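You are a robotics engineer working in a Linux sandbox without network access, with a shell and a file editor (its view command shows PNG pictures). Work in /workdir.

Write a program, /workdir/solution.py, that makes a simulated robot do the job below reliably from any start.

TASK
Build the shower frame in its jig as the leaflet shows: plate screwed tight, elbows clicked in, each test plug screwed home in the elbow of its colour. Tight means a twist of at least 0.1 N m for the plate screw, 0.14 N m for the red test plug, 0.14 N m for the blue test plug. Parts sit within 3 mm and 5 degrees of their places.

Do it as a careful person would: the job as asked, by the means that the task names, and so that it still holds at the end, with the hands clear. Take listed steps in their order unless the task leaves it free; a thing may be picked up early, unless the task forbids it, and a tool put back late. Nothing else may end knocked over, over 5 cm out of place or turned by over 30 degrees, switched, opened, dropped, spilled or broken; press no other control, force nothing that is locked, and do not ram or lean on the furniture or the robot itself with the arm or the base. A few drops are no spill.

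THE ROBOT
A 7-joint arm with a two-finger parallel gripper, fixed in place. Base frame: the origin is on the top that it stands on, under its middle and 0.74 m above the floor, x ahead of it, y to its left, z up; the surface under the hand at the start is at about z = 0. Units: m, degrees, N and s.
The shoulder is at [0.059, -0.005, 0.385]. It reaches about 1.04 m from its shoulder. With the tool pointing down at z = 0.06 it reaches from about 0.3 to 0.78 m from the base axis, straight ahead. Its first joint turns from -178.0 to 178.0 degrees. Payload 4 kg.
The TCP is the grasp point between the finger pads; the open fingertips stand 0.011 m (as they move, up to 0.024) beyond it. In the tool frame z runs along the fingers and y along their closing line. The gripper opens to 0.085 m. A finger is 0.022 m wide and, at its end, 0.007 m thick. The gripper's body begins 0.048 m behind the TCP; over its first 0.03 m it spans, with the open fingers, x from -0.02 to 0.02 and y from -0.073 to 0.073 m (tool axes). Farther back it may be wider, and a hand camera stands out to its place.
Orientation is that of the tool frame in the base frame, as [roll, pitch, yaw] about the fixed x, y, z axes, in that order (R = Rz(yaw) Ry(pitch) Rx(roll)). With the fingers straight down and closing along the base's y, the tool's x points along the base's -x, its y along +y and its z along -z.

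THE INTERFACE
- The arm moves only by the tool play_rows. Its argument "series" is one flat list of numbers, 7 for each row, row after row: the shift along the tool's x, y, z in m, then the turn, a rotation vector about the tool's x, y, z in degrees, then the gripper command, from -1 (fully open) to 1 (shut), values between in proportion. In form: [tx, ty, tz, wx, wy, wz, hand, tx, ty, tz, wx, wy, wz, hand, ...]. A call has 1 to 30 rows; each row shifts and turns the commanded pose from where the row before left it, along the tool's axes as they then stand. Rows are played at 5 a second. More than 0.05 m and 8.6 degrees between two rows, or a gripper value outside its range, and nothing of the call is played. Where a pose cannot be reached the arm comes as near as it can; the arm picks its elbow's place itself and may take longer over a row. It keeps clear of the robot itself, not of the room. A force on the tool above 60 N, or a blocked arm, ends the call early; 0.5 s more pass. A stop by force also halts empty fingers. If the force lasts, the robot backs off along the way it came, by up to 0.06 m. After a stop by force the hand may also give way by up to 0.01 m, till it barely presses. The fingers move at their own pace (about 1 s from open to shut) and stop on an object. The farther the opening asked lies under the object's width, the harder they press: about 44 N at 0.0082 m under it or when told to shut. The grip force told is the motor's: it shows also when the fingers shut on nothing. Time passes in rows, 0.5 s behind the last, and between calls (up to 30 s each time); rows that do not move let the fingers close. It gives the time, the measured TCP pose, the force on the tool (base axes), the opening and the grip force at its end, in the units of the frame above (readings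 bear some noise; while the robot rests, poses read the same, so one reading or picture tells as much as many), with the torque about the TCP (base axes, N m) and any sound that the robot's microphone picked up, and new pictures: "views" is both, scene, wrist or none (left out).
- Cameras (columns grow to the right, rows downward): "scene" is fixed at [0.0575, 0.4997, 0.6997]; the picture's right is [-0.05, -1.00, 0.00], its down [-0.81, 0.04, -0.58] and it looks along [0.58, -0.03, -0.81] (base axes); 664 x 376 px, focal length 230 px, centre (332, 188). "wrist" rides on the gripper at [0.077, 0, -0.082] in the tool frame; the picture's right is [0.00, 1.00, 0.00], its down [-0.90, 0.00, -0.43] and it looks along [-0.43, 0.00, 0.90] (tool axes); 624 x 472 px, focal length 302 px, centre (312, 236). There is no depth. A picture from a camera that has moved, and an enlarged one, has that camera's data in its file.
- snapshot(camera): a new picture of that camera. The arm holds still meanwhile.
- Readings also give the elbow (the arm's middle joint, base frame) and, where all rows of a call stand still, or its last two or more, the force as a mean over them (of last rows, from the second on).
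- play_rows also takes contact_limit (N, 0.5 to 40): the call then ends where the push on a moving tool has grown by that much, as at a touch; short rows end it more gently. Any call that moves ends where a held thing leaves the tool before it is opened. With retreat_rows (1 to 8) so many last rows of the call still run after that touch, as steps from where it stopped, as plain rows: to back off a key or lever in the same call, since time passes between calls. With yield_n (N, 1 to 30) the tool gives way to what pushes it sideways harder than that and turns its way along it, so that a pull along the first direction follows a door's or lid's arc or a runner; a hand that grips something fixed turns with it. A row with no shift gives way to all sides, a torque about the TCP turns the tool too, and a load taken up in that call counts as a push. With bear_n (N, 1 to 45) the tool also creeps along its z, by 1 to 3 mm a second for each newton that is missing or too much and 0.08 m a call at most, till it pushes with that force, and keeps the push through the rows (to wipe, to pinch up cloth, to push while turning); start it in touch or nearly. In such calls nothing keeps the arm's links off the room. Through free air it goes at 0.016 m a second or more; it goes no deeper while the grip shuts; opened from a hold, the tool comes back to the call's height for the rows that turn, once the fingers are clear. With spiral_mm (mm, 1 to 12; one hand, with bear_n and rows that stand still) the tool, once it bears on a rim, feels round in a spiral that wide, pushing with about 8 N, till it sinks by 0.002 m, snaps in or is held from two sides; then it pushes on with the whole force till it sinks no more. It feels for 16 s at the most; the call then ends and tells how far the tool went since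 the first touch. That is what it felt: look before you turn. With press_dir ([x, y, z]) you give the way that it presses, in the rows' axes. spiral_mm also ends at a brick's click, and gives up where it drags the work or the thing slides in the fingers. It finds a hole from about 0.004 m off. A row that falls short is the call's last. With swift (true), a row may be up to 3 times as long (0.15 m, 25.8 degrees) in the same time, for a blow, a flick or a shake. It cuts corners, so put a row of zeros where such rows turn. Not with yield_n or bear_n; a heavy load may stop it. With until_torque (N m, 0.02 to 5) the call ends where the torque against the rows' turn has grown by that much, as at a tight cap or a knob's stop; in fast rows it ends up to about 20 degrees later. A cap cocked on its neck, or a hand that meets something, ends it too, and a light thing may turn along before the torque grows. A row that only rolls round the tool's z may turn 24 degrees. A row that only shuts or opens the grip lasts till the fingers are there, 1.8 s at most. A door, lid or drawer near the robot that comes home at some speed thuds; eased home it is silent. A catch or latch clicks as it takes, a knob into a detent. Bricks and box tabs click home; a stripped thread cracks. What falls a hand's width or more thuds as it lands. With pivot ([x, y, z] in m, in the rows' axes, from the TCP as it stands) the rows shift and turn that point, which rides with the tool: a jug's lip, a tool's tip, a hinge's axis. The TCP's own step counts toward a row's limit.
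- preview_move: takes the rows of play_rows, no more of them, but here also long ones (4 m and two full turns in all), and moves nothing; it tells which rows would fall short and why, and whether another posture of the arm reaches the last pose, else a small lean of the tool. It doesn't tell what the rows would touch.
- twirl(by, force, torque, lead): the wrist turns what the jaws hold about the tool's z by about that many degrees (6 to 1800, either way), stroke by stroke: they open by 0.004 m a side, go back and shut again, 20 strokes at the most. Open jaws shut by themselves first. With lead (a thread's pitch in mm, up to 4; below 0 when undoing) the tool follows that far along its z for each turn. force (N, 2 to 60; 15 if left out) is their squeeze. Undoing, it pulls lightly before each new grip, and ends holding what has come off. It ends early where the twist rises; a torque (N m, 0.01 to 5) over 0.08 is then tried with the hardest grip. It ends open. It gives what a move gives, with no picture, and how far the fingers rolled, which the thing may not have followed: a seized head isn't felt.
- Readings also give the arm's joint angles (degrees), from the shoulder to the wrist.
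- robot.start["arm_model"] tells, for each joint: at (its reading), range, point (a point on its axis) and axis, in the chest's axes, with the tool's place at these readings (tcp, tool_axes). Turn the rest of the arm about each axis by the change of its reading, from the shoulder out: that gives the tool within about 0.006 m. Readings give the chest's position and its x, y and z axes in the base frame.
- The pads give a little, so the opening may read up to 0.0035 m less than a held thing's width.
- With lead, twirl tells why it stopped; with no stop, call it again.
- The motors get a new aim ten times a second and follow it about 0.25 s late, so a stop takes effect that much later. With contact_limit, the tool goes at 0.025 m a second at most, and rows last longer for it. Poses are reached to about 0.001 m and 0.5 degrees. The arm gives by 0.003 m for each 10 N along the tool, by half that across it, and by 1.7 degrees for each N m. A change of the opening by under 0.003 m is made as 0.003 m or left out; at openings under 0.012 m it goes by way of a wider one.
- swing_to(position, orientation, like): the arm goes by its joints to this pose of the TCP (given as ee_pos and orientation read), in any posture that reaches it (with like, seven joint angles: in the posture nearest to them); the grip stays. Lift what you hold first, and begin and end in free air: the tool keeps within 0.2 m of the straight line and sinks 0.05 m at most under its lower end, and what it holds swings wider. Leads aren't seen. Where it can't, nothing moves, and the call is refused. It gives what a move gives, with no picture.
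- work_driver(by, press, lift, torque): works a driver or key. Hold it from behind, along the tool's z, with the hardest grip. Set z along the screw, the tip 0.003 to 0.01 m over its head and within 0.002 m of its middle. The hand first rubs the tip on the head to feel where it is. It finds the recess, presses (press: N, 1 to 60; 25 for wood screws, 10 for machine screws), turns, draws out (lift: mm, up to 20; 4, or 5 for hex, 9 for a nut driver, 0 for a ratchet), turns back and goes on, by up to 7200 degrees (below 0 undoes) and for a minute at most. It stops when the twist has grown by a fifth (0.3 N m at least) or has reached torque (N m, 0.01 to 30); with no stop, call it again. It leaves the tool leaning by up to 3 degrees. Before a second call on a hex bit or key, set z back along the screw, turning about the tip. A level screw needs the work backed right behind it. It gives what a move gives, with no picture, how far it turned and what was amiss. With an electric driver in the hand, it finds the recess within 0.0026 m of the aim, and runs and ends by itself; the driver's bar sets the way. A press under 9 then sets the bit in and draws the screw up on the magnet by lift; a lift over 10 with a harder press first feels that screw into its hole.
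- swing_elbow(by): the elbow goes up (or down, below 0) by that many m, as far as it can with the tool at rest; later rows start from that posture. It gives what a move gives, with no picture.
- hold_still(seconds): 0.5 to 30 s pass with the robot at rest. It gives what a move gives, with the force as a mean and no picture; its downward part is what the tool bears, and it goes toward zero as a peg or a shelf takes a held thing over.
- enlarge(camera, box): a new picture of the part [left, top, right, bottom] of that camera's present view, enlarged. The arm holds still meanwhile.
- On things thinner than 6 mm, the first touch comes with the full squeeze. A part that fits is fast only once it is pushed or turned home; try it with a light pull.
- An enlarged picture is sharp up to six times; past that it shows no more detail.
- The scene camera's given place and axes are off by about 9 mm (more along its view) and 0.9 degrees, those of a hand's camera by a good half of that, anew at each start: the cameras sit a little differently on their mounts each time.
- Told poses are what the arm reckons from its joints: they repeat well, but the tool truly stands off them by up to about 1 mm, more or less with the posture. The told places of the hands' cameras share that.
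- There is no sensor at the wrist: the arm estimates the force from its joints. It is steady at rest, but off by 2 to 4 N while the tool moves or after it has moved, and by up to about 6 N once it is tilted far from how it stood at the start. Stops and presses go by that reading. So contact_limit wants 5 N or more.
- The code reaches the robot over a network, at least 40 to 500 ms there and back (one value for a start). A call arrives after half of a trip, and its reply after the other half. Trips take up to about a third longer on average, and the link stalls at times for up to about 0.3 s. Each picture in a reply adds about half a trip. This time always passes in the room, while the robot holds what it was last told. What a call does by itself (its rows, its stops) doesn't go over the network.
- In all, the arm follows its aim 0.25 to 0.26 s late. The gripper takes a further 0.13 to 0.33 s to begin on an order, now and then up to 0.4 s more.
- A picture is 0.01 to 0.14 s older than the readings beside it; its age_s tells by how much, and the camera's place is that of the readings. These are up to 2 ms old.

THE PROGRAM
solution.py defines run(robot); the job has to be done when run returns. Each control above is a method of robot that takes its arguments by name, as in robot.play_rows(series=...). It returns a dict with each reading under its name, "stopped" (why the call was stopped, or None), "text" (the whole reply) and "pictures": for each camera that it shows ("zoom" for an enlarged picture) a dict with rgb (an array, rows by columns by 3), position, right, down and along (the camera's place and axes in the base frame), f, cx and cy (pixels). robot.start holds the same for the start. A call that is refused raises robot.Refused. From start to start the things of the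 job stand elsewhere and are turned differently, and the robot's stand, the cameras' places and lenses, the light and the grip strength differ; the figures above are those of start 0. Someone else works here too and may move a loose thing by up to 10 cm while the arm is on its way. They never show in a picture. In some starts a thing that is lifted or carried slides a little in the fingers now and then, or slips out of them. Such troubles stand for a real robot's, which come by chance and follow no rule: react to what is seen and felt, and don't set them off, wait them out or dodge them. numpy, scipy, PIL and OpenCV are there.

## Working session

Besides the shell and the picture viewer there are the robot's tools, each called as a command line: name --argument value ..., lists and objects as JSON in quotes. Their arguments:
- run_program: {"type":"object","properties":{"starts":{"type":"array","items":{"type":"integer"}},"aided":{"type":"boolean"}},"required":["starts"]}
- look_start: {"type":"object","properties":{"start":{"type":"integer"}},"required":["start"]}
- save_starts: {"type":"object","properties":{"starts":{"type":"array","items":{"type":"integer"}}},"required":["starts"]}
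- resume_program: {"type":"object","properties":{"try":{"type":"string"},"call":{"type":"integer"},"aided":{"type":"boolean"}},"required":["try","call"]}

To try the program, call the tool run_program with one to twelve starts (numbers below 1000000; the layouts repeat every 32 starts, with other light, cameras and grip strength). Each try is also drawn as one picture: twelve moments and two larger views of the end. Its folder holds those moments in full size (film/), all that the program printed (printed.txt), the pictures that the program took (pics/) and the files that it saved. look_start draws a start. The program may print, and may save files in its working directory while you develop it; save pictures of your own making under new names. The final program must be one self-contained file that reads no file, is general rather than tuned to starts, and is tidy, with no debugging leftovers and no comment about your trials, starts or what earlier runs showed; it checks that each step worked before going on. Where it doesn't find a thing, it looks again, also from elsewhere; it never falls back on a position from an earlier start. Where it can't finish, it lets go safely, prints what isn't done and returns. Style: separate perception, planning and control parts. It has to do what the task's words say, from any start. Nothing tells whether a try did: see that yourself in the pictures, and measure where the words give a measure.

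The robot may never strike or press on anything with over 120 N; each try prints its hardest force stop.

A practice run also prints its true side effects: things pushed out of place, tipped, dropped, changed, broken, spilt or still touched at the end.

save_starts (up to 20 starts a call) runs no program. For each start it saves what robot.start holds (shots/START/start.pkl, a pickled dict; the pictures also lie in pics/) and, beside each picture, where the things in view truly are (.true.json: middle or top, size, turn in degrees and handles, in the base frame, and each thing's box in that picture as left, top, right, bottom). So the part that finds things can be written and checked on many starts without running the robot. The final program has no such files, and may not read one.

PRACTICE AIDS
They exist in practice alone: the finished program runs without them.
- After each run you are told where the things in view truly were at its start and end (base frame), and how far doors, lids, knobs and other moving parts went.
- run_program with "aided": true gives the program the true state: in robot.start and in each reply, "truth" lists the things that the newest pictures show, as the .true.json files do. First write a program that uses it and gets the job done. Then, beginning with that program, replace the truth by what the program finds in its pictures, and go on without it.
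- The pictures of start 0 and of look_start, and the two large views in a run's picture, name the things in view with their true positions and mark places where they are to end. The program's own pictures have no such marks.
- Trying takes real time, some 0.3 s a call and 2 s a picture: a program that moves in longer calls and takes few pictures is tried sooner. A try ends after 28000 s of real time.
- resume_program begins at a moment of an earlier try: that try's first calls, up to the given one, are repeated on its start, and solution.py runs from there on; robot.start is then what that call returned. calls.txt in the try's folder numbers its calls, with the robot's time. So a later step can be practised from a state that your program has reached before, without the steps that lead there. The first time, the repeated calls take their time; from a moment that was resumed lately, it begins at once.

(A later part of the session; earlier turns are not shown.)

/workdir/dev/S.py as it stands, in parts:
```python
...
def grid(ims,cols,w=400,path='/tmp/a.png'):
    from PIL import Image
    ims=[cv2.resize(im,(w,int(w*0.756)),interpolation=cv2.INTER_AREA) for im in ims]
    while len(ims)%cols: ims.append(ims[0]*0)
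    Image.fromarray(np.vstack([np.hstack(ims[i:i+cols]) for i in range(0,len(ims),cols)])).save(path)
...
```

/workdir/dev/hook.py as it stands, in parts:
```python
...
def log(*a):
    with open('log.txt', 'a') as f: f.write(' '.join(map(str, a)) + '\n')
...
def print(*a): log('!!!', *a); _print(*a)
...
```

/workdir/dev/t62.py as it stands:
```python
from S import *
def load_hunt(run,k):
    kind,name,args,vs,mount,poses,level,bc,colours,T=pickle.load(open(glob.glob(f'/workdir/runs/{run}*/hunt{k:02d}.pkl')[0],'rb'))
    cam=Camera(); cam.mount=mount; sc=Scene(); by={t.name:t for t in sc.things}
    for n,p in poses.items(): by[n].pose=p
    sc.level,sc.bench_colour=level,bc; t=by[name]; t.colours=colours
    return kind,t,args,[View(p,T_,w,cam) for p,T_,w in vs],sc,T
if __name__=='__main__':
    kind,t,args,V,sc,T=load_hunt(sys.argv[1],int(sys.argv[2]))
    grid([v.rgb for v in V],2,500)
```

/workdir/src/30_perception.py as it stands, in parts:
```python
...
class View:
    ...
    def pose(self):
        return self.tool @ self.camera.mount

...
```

run_program --starts '[200,178,195,197,181,183,198,199]' --aided true

```text
start 200: the program ran to its end; ended at 2541 s after 942 calls; force stops 0; side effects: none; picture: runs/056_start200/film.png
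truly, at the start (base frame, m): housed stud middle [0.251, 0.676, 0.032], turned 154.0 degrees; housed stud middle [0.356, -0.07, 0.032], turned -8.0 degrees; drilled noggin middle [0.348, 0.516, 0.016], turned -3.0 degrees; clip noggin middle [0.321, 0.407, 0.029], turned -5.0 degrees; mixer plate middle [0.487, 0.21, 0.01], turned -85.0 degrees; plate screw middle [0.453, 0.03, 0.004], turned -8.0 degrees; red elbow tail middle [0.167, -0.221, 0.02], turned -89.0 degrees; red test plug middle [0.463, -0.18, 0.019], turned 136.0 degrees; plate screw middle [0.543, -0.098, 0.004], turned -116.0 degrees; blue elbow tail middle [0.237, -0.154, 0.02], turned -89.0 degrees; blue test plug middle [0.396, -0.153, 0.019], turned 71.0 degrees; orange screwdriver middle [0.266, -0.314, 0.015], turned 14.0 degrees
truly, at the end (base frame, m): housed stud middle [0.296, 0.301, 0.047], turned 180.0 degrees; housed stud middle [0.296, 0.03, 0.047], turned 0.0 degrees; drilled noggin middle [0.356, 0.165, 0.062], turned 90.0 degrees; clip noggin middle [0.236, 0.165, 0.075], turned -90.0 degrees; mixer plate middle [0.356, 0.166, 0.088], turned -90.0 degrees; red elbow tail middle [0.167, -0.221, 0.02], turned -89.0 degrees; red test plug middle [0.463, -0.18, 0.019], turned 136.0 degrees; blue elbow tail middle [0.237, -0.154, 0.02], turned -89.0 degrees; blue test plug middle [0.396, -0.153, 0.019], turned 71.0 degrees; leaflet middle [0.634, 0.165, 0.133], turned -90.0 degrees; orange screwdriver middle [0.266, -0.314, 0.015], turned 14.0 degrees
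left stud in the jig: the first stud has left the fingers
left stud in the jig: found no way to take the first stud
DROP first plate screw [ 0.43 -0.02  0.3 ]
first plate screw in its insert: the first plate screw has left the fingers
first plate screw in its insert: found no way to take the first plate screw
DROP first plate screw [0.48 0.03 0.13]
first plate screw in its insert: the first plate screw has left the fingers
first plate screw in its insert: can't find the first plate screw
first plate screw in its insert: can't find the first plate screw
first plate screw in its insert: can't find the first plate screw
first plate screw in its insert: can't find the first plate screw
<run_path>.Trouble: GAVE UP first plate screw in its insert

start 178: the program ran to its end; ended at 830 s after 443 calls; force stops 0; side effects: none; picture: runs/056_start178/film.png
truly, at the start (base frame, m): housed stud middle [0.146, 0.693, 0.032], turned -171.0 degrees; housed stud middle [0.257, -0.001, 0.032], turned -7.0 degrees; drilled noggin middle [0.244, 0.573, 0.016], turned 15.0 degrees; clip noggin middle [0.307, 0.439, 0.029], turned 7.0 degrees; mixer plate middle [0.494, 0.25, 0.01], turned -89.0 degrees; red elbow tail middle [0.575, -0.159, 0.02], turned 178.0 degrees; red test plug middle [0.51, -0.108, 0.019], turned -119.0 degrees; plate screw middle [0.521, -0.036, 0.004], turned -82.0 degrees; blue elbow tail middle [0.261, -0.124, 0.02], turned -66.0 degrees; blue test plug middle [0.449, -0.012, 0.019], turned -109.0 degrees
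truly, at the end (base frame, m): housed stud middle [0.296, 0.351, 0.047], turned -180.0 degrees; housed stud middle [0.296, 0.081, 0.047], turned 0.0 degrees; drilled noggin middle [0.356, 0.216, 0.062], turned 90.0 degrees; clip noggin middle [0.236, 0.216, 0.075], turned 90.0 degrees; mixer plate middle [0.356, 0.216, 0.088], turned -90.0 degrees; plate screw middle [0.356, 0.191, 0.081], turned 42.0 degrees; red elbow tail middle [0.575, -0.159, 0.02], turned 178.0 degrees; red test plug middle [0.51, -0.108, 0.019], turned -119.0 degrees; plate screw middle [0.356, 0.241, 0.081], turned 77.0 degrees; blue elbow tail middle [0.261, -0.124, 0.02], turned -66.0 degrees; blue test plug middle [0.449, -0.012, 0.019], turned -109.0 degrees; leaflet middle [0.634, 0.215, 0.133], turned -90.0 degrees
DROP second plate screw [0.44 0.13 0.16]
second plate screw in its insert: the second plate screw has left the fingers

start 195: the program ran to its end; ended at 1238 s after 439 calls; force stops 0; side effects: none; picture: runs/056_start195/film.png
truly, at the start (base frame, m): housed stud middle [0.239, 0.642, 0.032], turned -88.0 degrees; housed stud middle [0.314, -0.043, 0.032], turned -1.0 degrees; drilled noggin middle [0.32, 0.485, 0.016], turned 0.0 degrees; clip noggin middle [0.312, 0.409, 0.029], turned -5.0 degrees; mixer plate middle [0.478, 0.207, 0.01], turned -88.0 degrees; plate screw middle [0.48, 0.344, 0.004], turned 76.0 degrees; red elbow tail middle [0.251, -0.21, 0.02], turned -91.0 degrees; red test plug middle [0.569, -0.005, 0.019], turned 119.0 degrees; plate screw middle [0.454, -0.042, 0.004], turned 110.0 degrees; blue elbow tail middle [0.31, -0.125, 0.02], turned -87.0 degrees; blue test plug middle [0.482, -0.178, 0.019],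 turned 174.0 degrees; leaflet middle [0.628, 0.255, 0.133], turned -90.0 degrees
truly, at the end (base frame, m): housed stud middle [0.296, 0.301, 0.047], turned 180.0 degrees; housed stud middle [0.296, 0.03, 0.047], turned 0.0 degrees; drilled noggin middle [0.357, 0.166, 0.062], turned 90.0 degrees; clip noggin middle [0.236, 0.165, 0.075], turned -90.0 degrees; mixer plate middle [0.357, 0.166, 0.088], turned -90.0 degrees; plate screw middle [0.57, -0.368, 0.004], turned -141.0 degrees; red elbow tail middle [0.251, -0.21, 0.02], turned -91.0 degrees; red test plug middle [0.569, -0.005, 0.019], turned 119.0 degrees; blue elbow tail middle [0.31, -0.125, 0.02], turned -87.0 degrees; blue test plug middle [0.482, -0.178, 0.019], turned 174.0 degrees; orange screwdriver middle [0.346, -0.329, 0.015], turned -19.0 degrees
DROP first plate screw [0.47 0.06 0.16]
first plate screw in its insert: the first plate screw has left the fingers
first plate screw in its insert: found no way to take the first plate screw
first plate screw in its insert: found no way to take the first plate screw
first plate screw in its insert: found no way to take the first plate screw
first plate screw in its insert: found no way to take the first plate screw
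first plate screw in its insert: found no way to take the first plate screw
first plate screw in its insert: the first plate screw has left the fingers
<run_path>.Trouble: GAVE UP first plate screw in its insert

start 197: the program ran to its end; ended at 4313 s after 1905 calls; force stops 0; side effects: sf hot plug is still touched; picture: runs/056_start197/film.png
truly, at the start (base frame, m): housed stud middle [0.229, 0.558, 0.032], turned -3.0 degrees; housed stud middle [0.279, -0.061, 0.032], turned 8.0 degrees; drilled noggin middle [0.32, 0.488, 0.016], turned 0.0 degrees; clip noggin middle [0.333, 0.419, 0.029], turned -2.0 degrees; mixer plate middle [0.458, 0.26, 0.01], turned -91.0 degrees; red elbow tail middle [0.24, -0.224, 0.02], turned -93.0 degrees; red test plug middle [0.512, -0.036, 0.019], turned -117.0 degrees; plate screw middle [0.468, 0.108, 0.004], turned 69.0 degrees; blue elbow tail middle [0.238, -0.153, 0.02], turned -97.0 degrees; blue test plug middle [0.46, -0.174, 0.019], turned -132.0 degrees; leaflet middle [0.623, 0.241, 0.133], turned -91.0 degrees
truly, at the end (base frame, m): housed stud middle [0.296, 0.301, 0.047], turned 0.0 degrees; housed stud middle [0.296, 0.031, 0.047], turned 0.0 degrees; drilled noggin middle [0.357, 0.166, 0.062], turned 90.0 degrees; clip noggin middle [0.236, 0.166, 0.075], turned 90.0 degrees; mixer plate middle [0.357, 0.166, 0.088], turned -90.0 degrees; red elbow tail middle [0.24, -0.224, 0.02], turned -93.0 degrees; red test plug middle [0.517, -0.072, 0.019], turned 81.0 degrees; plate screw middle [0.471, -0.032, 0.01], turned 39.0 degrees; blue elbow tail middle [0.238, -0.153, 0.02], turned -97.0 degrees; blue test plug middle [0.46, -0.174, 0.019], turned -132.0 degrees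; orange screwdriver middle [0.392, -0.322, 0.015], turned -10.0 degrees; leaflet middle [0.623, 0.241, 0.133], turned -91.0 degrees
mixer plate on the drilled noggin: the mixer plate has left the fingers
DROP first plate screw [0.44 0.11 0.16]
first plate screw in its insert: the first plate screw has left the fingers
DROP first plate screw [0.45 0.14 0.18]
first plate screw in its insert: the first plate screw has left the fingers
first plate screw in its insert: can't make out the first plate screw in the fingers
first plate screw in its insert: can't find the first plate screw
first plate screw in its insert: can't find the first plate screw
DROP first plate screw [0.43 0.01 0.25]
first plate screw in its insert: the first plate screw has left the fingers
DROP second plate screw [0.48 0.06 0.16]
second plate screw in its insert: the second plate screw has left the fingers
second plate screw in its insert: found no way to take the second plate screw
second plate screw in its insert: found no way to take the second plate screw
second plate screw in its insert: found no way to take the second plate screw
second plate screw in its insert: found no way to take the second plate screw
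second plate screw in its insert: found no way to take the second plate screw
second plate screw in its insert: the fingers closed to 34 mm on the red test plug
<run_path>.Trouble: GAVE UP second plate screw in its insert

start 181: the program ran to its end; ended at 908 s after 444 calls; force stops 0; side effects: none; picture: runs/056_start181/film.png
truly, at the start (base frame, m): housed stud middle [0.594, 0.326, 0.032], turned -17.0 degrees; housed stud middle [0.216, -0.261, 0.032], turned -39.0 degrees; drilled noggin middle [0.58, 0.184, 0.016], turned -45.0 degrees; clip noggin middle [0.458, 0.197, 0.029], turned -42.0 degrees; mixer plate middle [0.497, -0.087, 0.01], turned -129.0 degrees; red elbow tail middle [-0.001, -0.243, 0.02], turned -135.0 degrees; red test plug middle [0.186, -0.36, 0.019], turned 105.0 degrees; blue elbow tail middle [0.083, -0.247, 0.02], turned -133.0 degrees; blue test plug middle [0.298, -0.253, 0.019], turned -37.0 degrees; leaflet middle [0.561, -0.264, 0.133], turned -135.0 degrees
truly, at the end (base frame, m): housed stud middle [0.422, 0.074, 0.047], turned -45.0 degrees; housed stud middle [0.231, -0.117, 0.047], turned -45.0 degrees; drilled noggin middle [0.37, -0.064, 0.062], turned 45.0 degrees; clip noggin middle [0.284, 0.021, 0.075], turned 45.0 degrees; mixer plate middle [0.371, -0.064, 0.088], turned -135.0 degrees; plate screw middle [0.352, -0.082, 0.081], turned 32.0 degrees; red elbow tail middle [-0.001, -0.243, 0.02], turned -135.0 degrees; red test plug middle [0.186, -0.36, 0.019], turned 105.0 degrees; plate screw middle [0.387, -0.046, 0.081], turned 178.0 degrees; blue elbow tail middle [0.083, -0.247, 0.02], turned -133.0 degrees; blue test plug middle [0.298, -0.253, 0.019], turned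 -37.0 degrees; leaflet middle [0.561, -0.264, 0.133], turned -135.0 degrees
DROP first plate screw [ 0.36 -0.23  0.16]
first plate screw in its insert: the first plate screw has left the fingers

start 183: the program ran to its end; ended at 1766 s after 818 calls; force stops 0; side effects: none; picture: runs/056_start183/film.png
truly, at the start (base frame, m): housed stud middle [0.328, 0.613, 0.032], turned -109.0 degrees; housed stud middle [0.257, -0.125, 0.032], turned -1.0 degrees; drilled noggin middle [0.338, 0.445, 0.016], turned 1.0 degrees; clip noggin middle [0.294, 0.342, 0.029], turned 11.0 degrees; mixer plate middle [0.48, 0.152, 0.01], turned -89.0 degrees; red elbow tail middle [0.183, -0.269, 0.02], turned 96.0 degrees; red test plug middle [0.427, -0.082, 0.019], turned -160.0 degrees; blue elbow tail middle [0.305, -0.193, 0.02], turned -83.0 degrees; blue test plug middle [0.525, -0.18, 0.019], turned 81.0 degrees
truly, at the end (base frame, m): housed stud middle [0.296, 0.251, 0.047], turned 180.0 degrees; housed stud middle [0.296, -0.019, 0.047], turned 0.0 degrees; drilled noggin middle [0.356, 0.115, 0.062], turned 90.0 degrees; clip noggin middle [0.236, 0.116, 0.075], turned 90.0 degrees; mixer plate middle [0.356, 0.115, 0.088], turned -90.0 degrees; plate screw middle [0.356, 0.14, 0.081], turned 164.0 degrees; red elbow tail middle [0.183, -0.269, 0.02], turned 96.0 degrees; red test plug middle [0.427, -0.082, 0.019], turned -160.0 degrees; plate screw middle [0.356, 0.09, 0.081], turned -159.0 degrees; blue elbow tail middle [0.305, -0.193, 0.02], turned -83.0 degrees; blue test plug middle [0.525, -0.18, 0.019], turned 81.0 degrees; leaflet middle [0.634, 0.115, 0.133], turned -90.0 degrees
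DROP first plate screw [ 0.45 -0.32  0.17]
first plate screw in its insert: the first plate screw has left the fingers
DROP first plate screw [ 0.53 -0.12  0.11]
first plate screw in its insert: the first plate screw has left the fingers
DROP first plate screw [ 0.48 -0.03  0.16]
first plate screw in its insert: the first plate screw has left the fingers
DROP second plate screw [0.36 0.09 0.16]
second plate screw in its insert: the second plate screw has left the fingers
DROP second plate screw [ 0.46 -0.    0.16]
second plate screw in its insert: the second plate screw has left the fingers
DROP second plate screw [ 0.59 -0.18  0.14]
second plate screw in its insert: the second plate screw has left the fingers

start 198: the program ran to its end; ended at 1283 s after 482 calls; force stops 0; side effects: sf screw1 is still touched; picture: runs/056_start198/film.png
truly, at the start (base frame, m): housed stud middle [0.394, 0.716, 0.032], turned -165.0 degrees; housed stud middle [0.294, 0.045, 0.032], turned 9.0 degrees; drilled noggin middle [0.236, 0.588, 0.016], turned -2.0 degrees; clip noggin middle [0.298, 0.502, 0.029], turned 4.0 degrees; mixer plate middle [0.465, 0.316, 0.01], turned -97.0 degrees; plate screw middle [0.488, 0.067, 0.004], turned -137.0 degrees; red elbow tail middle [0.278, -0.116, 0.02], turned -85.0 degrees; red test plug middle [0.507, -0.017, 0.019], turned 117.0 degrees; blue elbow tail middle [0.258, -0.036, 0.02], turned -86.0 degrees; blue test plug middle [0.531, -0.124, 0.019], turned 49.0 degrees; leaflet middle [0.63, 0.309, 0.133], turned -89.0 degrees
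truly, at the end (base frame, m): housed stud middle [0.296, 0.401, 0.047], turned -180.0 degrees; housed stud middle [0.296, 0.131, 0.047], turned 0.0 degrees; drilled noggin middle [0.356, 0.266, 0.062], turned 90.0 degrees; clip noggin middle [0.236, 0.266, 0.075], turned 90.0 degrees; mixer plate middle [0.356, 0.266, 0.088], turned -90.0 degrees; red elbow tail middle [0.278, -0.116, 0.02], turned -85.0 degrees; red test plug middle [0.446, 0.029, 0.019], turned 114.0 degrees; plate screw middle [0.391, 0.248, 0.019], turned 105.0 degrees; blue elbow tail middle [0.258, -0.036, 0.02], turned -86.0 degrees; blue test plug middle [0.531, -0.124, 0.019], turned 49.0 degrees; leaflet middle [0.63, 0.309, 0.133], turned -89.0 degrees
DROP first plate screw [ 0.42 -0.06  0.22]
first plate screw in its insert: the first plate screw has left the fingers
DROP first plate screw [ 0.58 -0.05  0.14]
first plate screw in its insert: the first plate screw has left the fingers
DROP first plate screw [0.4  0.25 0.16]
first plate screw in its insert: the first plate screw has left the fingers
first plate screw in its insert: the fingers closed to 0 mm on the first plate screw
first plate screw in its insert: the fingers closed to 0 mm on the first plate screw
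first plate screw in its insert: found no place to look from
first plate screw in its insert: the fingers closed to 0 mm on the first plate screw
<run_path>.Trouble: GAVE UP first plate screw in its insert

start 199: the program ran to its end; ended at 3673 s after 1471 calls; force stops 0; side effects: none; picture: runs/056_start199/film.png
truly, at the start (base frame, m): housed stud middle [0.324, 0.635, 0.032], turned 166.0 degrees; housed stud middle [0.269, -0.065, 0.032], turned 2.0 degrees; drilled noggin middle [0.419, 0.497, 0.016], turned 0.0 degrees; clip noggin middle [0.257, 0.393, 0.029], turned -178.0 degrees; mixer plate middle [0.488, 0.269, 0.01], turned -89.0 degrees; red elbow tail middle [0.21, -0.199, 0.02], turned -89.0 degrees; red test plug middle [0.486, -0.137, 0.019], turned -127.0 degrees; plate screw middle [0.417, -0.04, 0.004], turned -42.0 degrees; blue elbow tail middle [0.274, -0.126, 0.02], turned -90.0 degrees; blue test plug middle [0.489, -0.073, 0.019], turned 99.0 degrees; leaflet middle [0.634, 0.165, 0.133], turned -90.0 degrees
truly, at the end (base frame, m): housed stud middle [0.296, 0.3, 0.047], turned 180.0 degrees; housed stud middle [0.296, 0.03, 0.047], turned 0.0 degrees; drilled noggin middle [0.356, 0.164, 0.062], turned 90.0 degrees; clip noggin middle [0.236, 0.165, 0.075], turned -90.0 degrees; mixer plate middle [0.355, 0.165, 0.088], turned -90.0 degrees; plate screw middle [0.356, 0.189, 0.081], turned 19.0 degrees; red elbow tail middle [0.21, -0.199, 0.02], turned -89.0 degrees; red test plug middle [0.486, -0.137, 0.019], turned -127.0 degrees; plate screw middle [0.356, 0.139, 0.081], turned -135.0 degrees; blue elbow tail middle [0.274, -0.126, 0.02], turned -90.0 degrees; blue test plug middle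 [0.489, -0.073, 0.019], turned 99.0 degrees; leaflet middle [0.634, 0.165, 0.133], turned -90.0 degrees
DROP first plate screw [0.48 0.02 0.16]
first plate screw in its insert: the first plate screw has left the fingers
DROP first plate screw [0.53 0.08 0.18]
first plate screw in its insert: the first plate screw has left the fingers
first plate screw in its insert: found no way to take the first plate screw
first plate screw in its insert: the first plate screw has left the fingers
DROP first plate screw [0.39 0.16 0.16]
first plate screw in its insert: the first plate screw has left the fingers
first plate screw in its insert: the first plate screw stood where the fingers don't get round it
DROP second plate screw [0.36 0.14 0.16]
second plate screw in its insert: the second plate screw has left the fingers
second plate screw in its insert: can't find the second plate screw
DROP second plate screw [0.47 0.04 0.16]
second plate screw in its insert: the second plate screw has left the fingers
DROP second plate screw [0.47 0.04 0.16]
second plate screw in its insert: the second plate screw has left the fingers
second plate screw in its insert: found no way to take the second plate screw
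```

```bash
cd /workdir && cat > dev/Q <<'E'
#!/bin/bash
# Q run n lines: the log after the n-th DROP, without moves
awk -v n=$2 '/DROP/{k++} k>=n' /workdir/runs/$1*/log.txt | grep -vE "^  #|^ round|^   -> *$|^  screw hunt|^  confirm hunt" | sed 's/ *\]/]/g; s/\[ */[/g; s/  */ /g; s/plate screw/scr/g; s/mixer plate [^;]*;//' | cut -c1-${4:-190} | head -${3:-40}
E
chmod +x dev/Q; echo 195; dev/Q 056_start195 1 34
```

```text
195
!!! DROP first scr [0.47 0.06 0.16]
!!! first scr in its insert: the first scr has left the fingers
 hunt first scr (465.0 56.3 1.1 y-89.94 t0.8)
 specks h0 v3 [(433, 78), (586, 3), (619, 42), (529, 60), (430, 39)]
 specks hunt06 [0.46 0.06]
 specks h15 v3 [(481, 18), (481, 63), (265, -9), (409, 93), (406, 231)]
 specks h78 v3 [(358, 189), (358, 141), (358, 219), (340, 81), (343, 105)]
 -> (431.7 81.4 7.5 y127.67 t79.0)
 => 0.85 (430.0 81.1 5.5 y127.41 t77.2)  scr [0.434, 0.076, 0.004] 38.0 t78; scr [0.454, -0.042, 0.004] 110.0 t79;
 truth  scr [0.434, 0.076, 0.004] 38.0 t78; scr [0.454, -0.042, 0.004] 110.0 t79;
 found (430.0 81.1 5.5 y127.41 t77.2) middle [433.63 76.39 4.16]
 fit65 refit screw stand s0.87 n227 (479.7 40.4 -1.1 y90.00 t0.0) d[0.67 0.53 -0.21][0. 0. 0.34]
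 fit69 refit first scr s0.64 n269 (429.6 81.1 5.2 y127.16 t77.2) d[0.36 0.31 0.13][0.25 0. -0.06]
!!! first scr in its insert: found no way to take the first scr
 hunt first scr (429.6 81.1 5.2 y127.16 t77.2)
 -> (431.5 81.3 7.5 y127.84 t79.0)
 => 0.84 (430.1 81.2 6.0 y127.61 t77.1)  scr [0.434, 0.076, 0.004] 38.0 t78; scr [0.454, -0.042, 0.004] 110.0 t79;
 truth  scr [0.434, 0.076, 0.004] 38.0 t78; scr [0.454, -0.042, 0.004] 110.0 t79;
 found (430.1 81.2 6.0 y127.61 t77.1) middle [433.75 76.48 4.6]
 fit70 refit screw stand s0.86 n227 (479.8 40.4 -1.1 y89.94 t0.0) d[0.05 -0.1 -0.03][0. 0. -0.05]
 fit74 refit first scr s0.61 n269 (429.7 81.0 5.3 y127.63 t77.1) d[0.65 0.43 -0.1][-0.02 0. 0.]
!!! first scr in its insert: found no way to take the first scr
 hunt first scr (429.7 81.0 5.3 y127.63 t77.1)
 -> (431.6 81.4 7.5 y127.74 t79.0)
 => 0.84 (430.3 81.2 6.1 y127.43 t76.6)  scr [0.434, 0.076, 0.004] 38.0 t78; scr [0.454, -0.042, 0.004] 110.0 t79;
 truth  scr [0.434, 0.076, 0.004] 38.0 t78; scr [0.454, -0.042, 0.004] 110.0 t79;
 found (430.3 81.2 6.1 y127.43 t76.6) middle [433.97 76.42 4.68]
 fit75 refit screw stand s0.86 n227 (479.8 40.3 -1.0 y90.05 t0.0) d[-0.11 0.05 0.07][0. 0. 0.1]
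 fit79 refit first scr s0.61 n268 (429.7 81.3 5.4 y126.96 t76.6) d[0.78 0.43 0.29][0.46 -0. -0.11]
!!! first scr in its insert: found no way to take the first scr
 hunt first scr (429.7 81.3 5.4 y126.96 t76.6)
 -> (431.5 81.5 7.5 y127.79 t79.0)
 => 0.85 (430.0 81.3 5.8 y127.52 t77.0)  scr [0.434, 0.076, 0.004] 38.0 t78; scr [0.454, -0.042, 0.004] 110.0 t79;
 truth  scr [0.434, 0.076, 0.004] 38.0 t78; scr [0.454, -0.042, 0.004] 110.0 t79;
```

```bash
cd /workdir && echo 200; dev/Q 056_start200 2 26; grep -A3 "DROP" runs/056_start200/log.txt | tail -4 | cut -c1-200
```

```text
200
!!! DROP first scr [0.48 0.03 0.13]
!!! first scr in its insert: the first scr has left the fingers
 hunt first scr (476.3 13.5 2.0 y-120.28 t2.4)
 specks h0 v3 [(675, -138), (534, -36), (639, -117), (477, -171), (429, -9)]
 specks hunt14 [0.48 0.01]
 specks h15 v3 []
 specks h78 v3 [(357, 138), (342, 105), (357, 189), (357, 69), (339, 81)]
 specks h0 v12 [(373, -154), (148, 809), (268, -220), (361, -289), (403, -133)]
 specks h15 v12 []
 specks h78 v12 [(355, 191), (355, 140), (367, 224), (355, 110), (352, 71)]
 truth 
!!! first scr in its insert: can't find the first scr
 hunt first scr (476.3 13.5 2.0 y-120.28 t2.4)
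 specks h0 v3 [(534, -30), (369, -150), (411, -156), (456, 36), (537, 150)]
 specks hunt40 [0.48 0.01]
 specks h15 v3 []
 specks h78 v3 [(357, 138), (342, 105), (357, 186), (357, 108), (339, 81)]
 specks h0 v12 [(268, -217), (538, 632), (340, 809), (403, -133), (373, -157)]
 specks h15 v12 []
 specks h78 v12 [(355, 191), (355, 140), (367, 224), (355, 110), (352, 71)]
 truth 
!!! first scr in its insert: can't find the first scr
 hunt first scr (476.3 13.5 2.0 y-120.28 t2.4)
 specks h0 v3 [(336, -144), (534, -36), (675, -138), (372, -150), (636, -114)]
 specks hunt61 [0.48 0.01]
 specks h15 v3 []
!!! DROP first plate screw [0.48 0.03 0.13]
  #491 play_rows 1  t1227.5 [484.0, 27.3, 128.9] [-178.1, 28.3, 60.5] F[-0.7, -4.9, -0.9] T[0.57, -0.18, -0.1] w15.2 g0 q[16, 52, 0, 90, 20, 63, 30] ez0.65
  #492 play_rows 1  t1229.0 [484.0, 27.3, 128.9] [-178.1, 28.3, 60.5] F[-0.7, -4.9, -1.0] T[0.58, -0.18, -0.1] w0.0 g34 q[16, 52, 0, 90, 21, 63, 30] ez0.65
!!! first plate screw in its insert: the first plate screw has left the fingers
```

```bash
cd /workdir && echo 198; dev/Q 056_start198 3 60 | grep -v specks | cut -c1-150 | head -24; awk '/DROP/{k++} k>=3' runs/056_start198/log.txt | grep -B9 -m2 "closed to" | sed 's/ q\[.*\] ez[^ ]*//; s/ T\[[^]]*\]//; s/play_rows/p/; s/{.like[^}]*}//' | cut -c1-170
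```

```text
198
!!! DROP first scr [0.4 0.25 0.16]
!!! first scr in its insert: the first scr has left the fingers
 hunt first scr (402.6 246.0 0.6 y-89.82 t0.2)
 -> (389.3 242.0 20.9 y-163.19 t79.0) (395.9 243.3 20.9 y17.34 t79.0)
 => 0.80 (385.2 240.2 20.5 y-163.21 t77.8)  scr [0.488, 0.067, 0.004] -137.0 t79; scr [0.391, 0.242, 0.019] 96.0 t79;
 truth  scr [0.488, 0.067, 0.004] -137.0 t79; scr [0.391, 0.242, 0.019] 96.0 t79;
 found (385.2 240.2 20.5 y-163.21 t77.8) middle [391.02 241.89 19.16]
 fit90 refit screw stand s0.87 n200 (480.2 139.9 -0.7 y-89.91 t0.0) d[-0.49 0.09 -0.21][0. 0. 0.25]
 fit92 refit first scr s0.67 n278 (384.8 240.1 20.4 y-162.72 t77.8) d[0.13 -0.05 0.43][-0.47 0. 0.1]
 fit93 refit first scr s0.74 n276 (385.4 240.2 20.5 y-163.12 t77.8) d[-0.23 0.11 -0.55][0.39 -0. -0.08]
!!! first scr in its insert: the fingers closed to 0 mm on the first scr
 hunt first scr (385.4 240.2 21.8 y-163.12 t77.8)
 -> (379.4 239.3 20.9 y-175.21 t79.0) (382.9 239.7 20.9 y-174.53 t79.0)
 => 0.76 (383.9 239.7 20.5 y-174.44 t77.8)  scr [0.488, 0.067, 0.004] -137.0 t79; scr [0.39, 0.24, 0.019] 85.0 t79;
 truth  scr [0.488, 0.067, 0.004] -137.0 t79; scr [0.39, 0.24, 0.019] 85.0 t79;
 found (383.9 239.7 20.5 y-174.44 t77.8) middle [389.9 240.25 19.23]
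 fit94 refit screw stand s0.85 n228 (479.4 139.7 -1.1 y-90.00 t0.0) d[0.17 -0.72 -0.38][0. 0. -0.09]
 fit97 refit first scr s0.66 n278 (383.9 239.7 21.2 y-174.88 t77.8) d[-0.67 -0.01 0.2][0.43 0. -0.09]
 fit98 refit first scr s0.74 n275 (384.9 239.5 21.2 y-175.01 t77.8) d[-0.14 0.27 -0.99][0.13 0. -0.03]
!!! first scr in its insert: the fingers closed to 0 mm on the first scr
 hunt first scr (384.9 239.5 21.9 y-175.01 t77.8)
 truth  scr [0.488, 0.067, 0.004] -137.0 t79; scr [0.391, 0.245, 0.019] 83.0 t79;
!!! first scr in its insert: found no place to look from
 hunt first scr (384.9 239.5 21.9 y-175.01 t77.8)
  #413 p 5  t963.1 [416.8, 240.2, 108.3] [179.9, 21.3, 1.5] F[0.4, 1.7, 1.1] w85.2 g0
 fit92 refit first plate screw s0.67 n278 (384.8 240.1 20.4 y-162.72 t77.8) d[ 0.13 -0.05  0.43][-0.47  0.    0.1 ]
  #415 p 1  t987.7 [417.1, 240.0, 108.3] [179.5, 21.1, 1.4] F[1.0, 2.0, 1.6] w20.4 g0
  #416 p 6  t989.8 [399.9, 241.5, 64.6] [179.5, 21.1, 1.4] F[0.9, 1.6, -0.3] w20.4 g0
 fit93 refit first plate screw s0.74 n276 (385.4 240.2 20.5 y-163.12 t77.8) d[-0.23  0.11 -0.55][ 0.39 -0.   -0.08]
  #418 p 4  t992.0 [400.8, 241.8, 64.6] [179.5, 21.1, 1.4] F[-0.2, 1.5, 0.2] w20.4 g0
  #419 p 7 {'contact_limit': 9} t994.2 [400.9, 241.9, 44.1] [179.5, 21.2, 1.4] F[0.0, 2.0, 1.0] w20.4 g0
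  #420 p 7 {'contact_limit': 6} t996.2 [400.7, 241.5, 41.5] [179.5, 21.1, 1.4] F[1.5, 0.1, 1.3] w20.4 g0 stopped in row 6: the force on the tool changed by as much as was
  #421 p 1  t998.0 [402.1, 242.2, 43.9] [179.6, 21.1, 1.4] F[1.7, 1.1, 4.0] w0.0 g43
!!! first plate screw in its insert: the fingers closed to 0 mm on the first plate screw
--
  #442 p 1  t1109.7 [441.7, 229.2, 137.3] [179.8, 21.2, -9.3] F[0.3, 2.3, 0.1] w19.7 g0
  #443 p 3  t1111.2 [441.8, 229.1, 151.9] [179.8, 21.1, -9.3] F[-0.5, 1.3, -1.6] w19.7 g0
  #444 swing_to 0  t1112.5 [421.0, 247.2, 151.4] [179.7, 21.1, -9.8] F[1.0, 2.0, -0.7] w19.7 g0
  #445 p 7  t1114.7 [403.7, 237.2, 65.5] [179.8, 21.2, -9.8] F[0.4, 2.0, 0.3] w19.7 g0
 fit98 refit first plate screw s0.74 n275 (384.9 239.5 21.2 y-175.01 t77.8) d[-0.14  0.27 -0.99][ 0.13  0.   -0.03]
  #447 p 4  t1116.9 [405.1, 236.6, 65.5] [179.8, 21.2, -9.8] F[-0.1, 1.1, -0.3] w19.7 g0
  #448 p 7 {'contact_limit': 9} t1119.2 [404.1, 236.6, 44.2] [179.8, 21.2, -9.8] F[0.6, -0.2, 0.5] w19.7 g0
  #449 p 7 {'contact_limit': 6} t1121.5 [404.9, 236.9, 41.5] [179.8, 21.2, -9.8] F[-0.8, 1.2, 0.5] w19.7 g0 stopped in row 7: the force on the tool changed by as much as 
  #450 p 1  t1122.9 [405.3, 236.9, 42.4] [179.8, 21.1, -9.8] F[0.3, 1.0, 1.8] w0.0 g43
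!!! first plate screw in its insert: the fingers closed to 0 mm on the first plate screw
```

```bash
cd /workdir && echo 197; dev/Q 056_start197 4 70 | grep -v specks | cut -c1-170 | head -22;  dev/Q 056_start197 4 400 | tail -14 | cut -c1-150
```

```text
197
!!! DROP second scr [0.48 0.06 0.16]
!!! second scr in its insert: the second scr has left the fingers
 hunt second scr (480.2 61.3 0.2 y-90.05 t0.9)
 -> (471.5 -32.1 4.8 y180.00 t180.0)
 => 0.66 (471.4 -32.1 4.7 y-179.97 t179.8)  scr [0.471, -0.032, 0.01] 39.0 t180;
 truth  scr [0.471, -0.032, 0.01] 39.0 t180;
 found (471.4 -32.1 4.7 y-179.97 t179.8) middle [471.37 -32.06 10.82]
 fit163 refit screw stand s0.79 n199 (480.3 39.7 -0.3 y89.99 t0.0) d[-0.85 -0.3 0.19][0. 0. -0.14]
 fit169 refit red test plug s0.67 n233 (512.2 -35.8 -1.7 y62.51 t0.0) d[-0.06 -0.4 -1.94][0. 0. -0.49]
 fit170 refit red test plug s0.65 n268 (512.1 -36.1 -2.1 y62.66 t0.0) d[-0.37 -0.06 -0.4][0. 0. 0.15]
 fit171 weigh red test plug s0.54 n135 d[-0.44 -0.7 0.25][-0.61 0.57 0.96]
 hunt red test plug (514.2 -75.3 -1.9 y-39.48 t0.3)
 truth red test plug [0.515, -0.076, 0.019] 139.0 t0; blue test plug [0.46, -0.174, 0.019] -132.0 t0;
 found (514.7 -75.7 0.2 y139.80 t0.0) middle [514.72 -75.69 18.71]
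 fit177 refit red test plug s0.55 n228 (514.5 -76.0 -2.0 y139.31 t0.0) d[0.03 0.37 -2.21][0. 0. -0.49]
 fit178 refit red test plug s0.53 n228 (514.2 -75.8 -1.5 y139.18 t0.0) d[0.3 0. 0.51][0. 0. -0.13]
 fit179 weigh red test plug s0.67 n166 d[0.3 -0.09 1.94][2.82 -0.2 -0.07]
 hunt red test plug (513.9 -74.6 0.7 y20.61 t0.2)
 guess hunt106 [0.51 -0.07] 0.25
 -> [0.51 -0.08 0.02] cpu 1
 search_anyhow hunt107 [0.51 -0.08] 0.0822
 -> True cpu 15
 truth  scr [0.471, -0.032, 0.01] 39.0 t180;
 found (471.4 -32.2 4.5 y-179.96 t179.3) middle [471.34 -32.25 10.66]
 fit328 refit screw stand s0.81 n228 (480.0 40.1 -0.7 y90.06 t0.0) d[-0.08 -0.03 -0.05][0. 0. 0.05]
 fit334 refit red test plug s0.51 n248 (517.1 -72.8 -2.0 y84.16 t1.1) d[0.05 -0.06 -1.45][-0.04 -0.03 2.76]
 fit335 refit red test plug s0.50 n245 (517.4 -72.9 -1.5 y81.39 t1.1) d[-0.11 -0.29 0.55][0.04 0.03 -2.77]
!!! second scr in its insert: the fingers closed to 34 mm on the red test plug
 truth housed stud [0.296, 0.301, 0.047] 0.0 t0; housed stud [0.296, 0.031, 0.047] 0.0 t0; drilled noggin [0.357, 0.166, 0.062] 90.0 t0; clip noggin [
Traceback (most recent call last):
 File "solution.py", line 2808, in run
 if not ok: raise Trouble('GAVE UP ' + name)
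 ^^^^^^^^^^^^^^^^^^^^^^^^^^^^^^^^
<run_path>.Trouble: GAVE UP second scr in its insert

!!! <run_path>.Trouble: GAVE UP second scr in its insert
```

```bash
cd /workdir && awk '/closed to/{k++} k>=2' runs/056_start198/log.txt | sed 's/ q\[.*\] ez[^ ]*//; s/ T\[[^]]*\]//; s/play_rows/p/; s/{.like[^}]*}//' | cut -c1-150 | head -12; cd dev; cat > t72.py <<'E'
from t62 import *
kind,t,args,V,sc,T=load_hunt('056_start200',14)
print(sc.level,sc.jig.pose[2,3],sc.stand.pose[2,3])
kind,t,args,W,sc,T=load_hunt('056_start200',13)
grid([v.rgb for v in V+W],2,700)
E
OMP_NUM_THREADS=1 python t72.py
```

```text
!!! first plate screw in its insert: the fingers closed to 0 mm on the first plate screw
  #451 p 1  t1124.3 [405.2, 236.6, 41.7] [179.8, 21.1, -10.3] F[0.0, 0.7, 2.3] w14.9 g0
  #452 p 7  t1126.5 [405.0, 237.1, 81.7] [179.8, 21.1, -10.3] F[-0.3, 2.1, 1.0] w14.9 g0
 hunt first plate screw (384.9 239.5 21.9 y-175.01 t77.8)
  #453 p 1  t1129.1 [404.9, 237.1, 81.3] [179.8, 21.1, -10.3] F[-0.2, 2.1, 1.0] w85.2 g0
  truth mixer plate [0.356, 0.266, 0.088] -90.0 t0; plate screw [0.488, 0.067, 0.004] -137.0 t79; plate screw [0.391, 0.245, 0.019] 83.0 t79;
!!! first plate screw in its insert: found no place to look from
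  #454 p 7  t1161.3 [405.2, 236.9, 121.2] [179.8, 21.1, -10.3] F[-0.3, 1.7, -0.3] w85.2 g0
 hunt first plate screw (384.9 239.5 21.9 y-175.01 t77.8)
  #455 p 3  t1163.2 [404.6, 237.0, 132.5] [179.8, 21.1, -10.3] F[-0.4, 0.7, -1.6] w85.2 g0
  #456 swing_to 0  t1171.7 [439.5, 248.6, 132.1] [-162.6, -9.6, 154.4] F[-0.5, 2.3, 0.1] w85.2 g0
  #457 p 6  t1173.7 [439.0, 248.0, 89.4] [-162.6, -9.6, 154.4] F[1.6, 1.6, 0.4] w85.2 g0
0.001988684736795421 -0.0005171757368217181 -0.0012163077377892063
```

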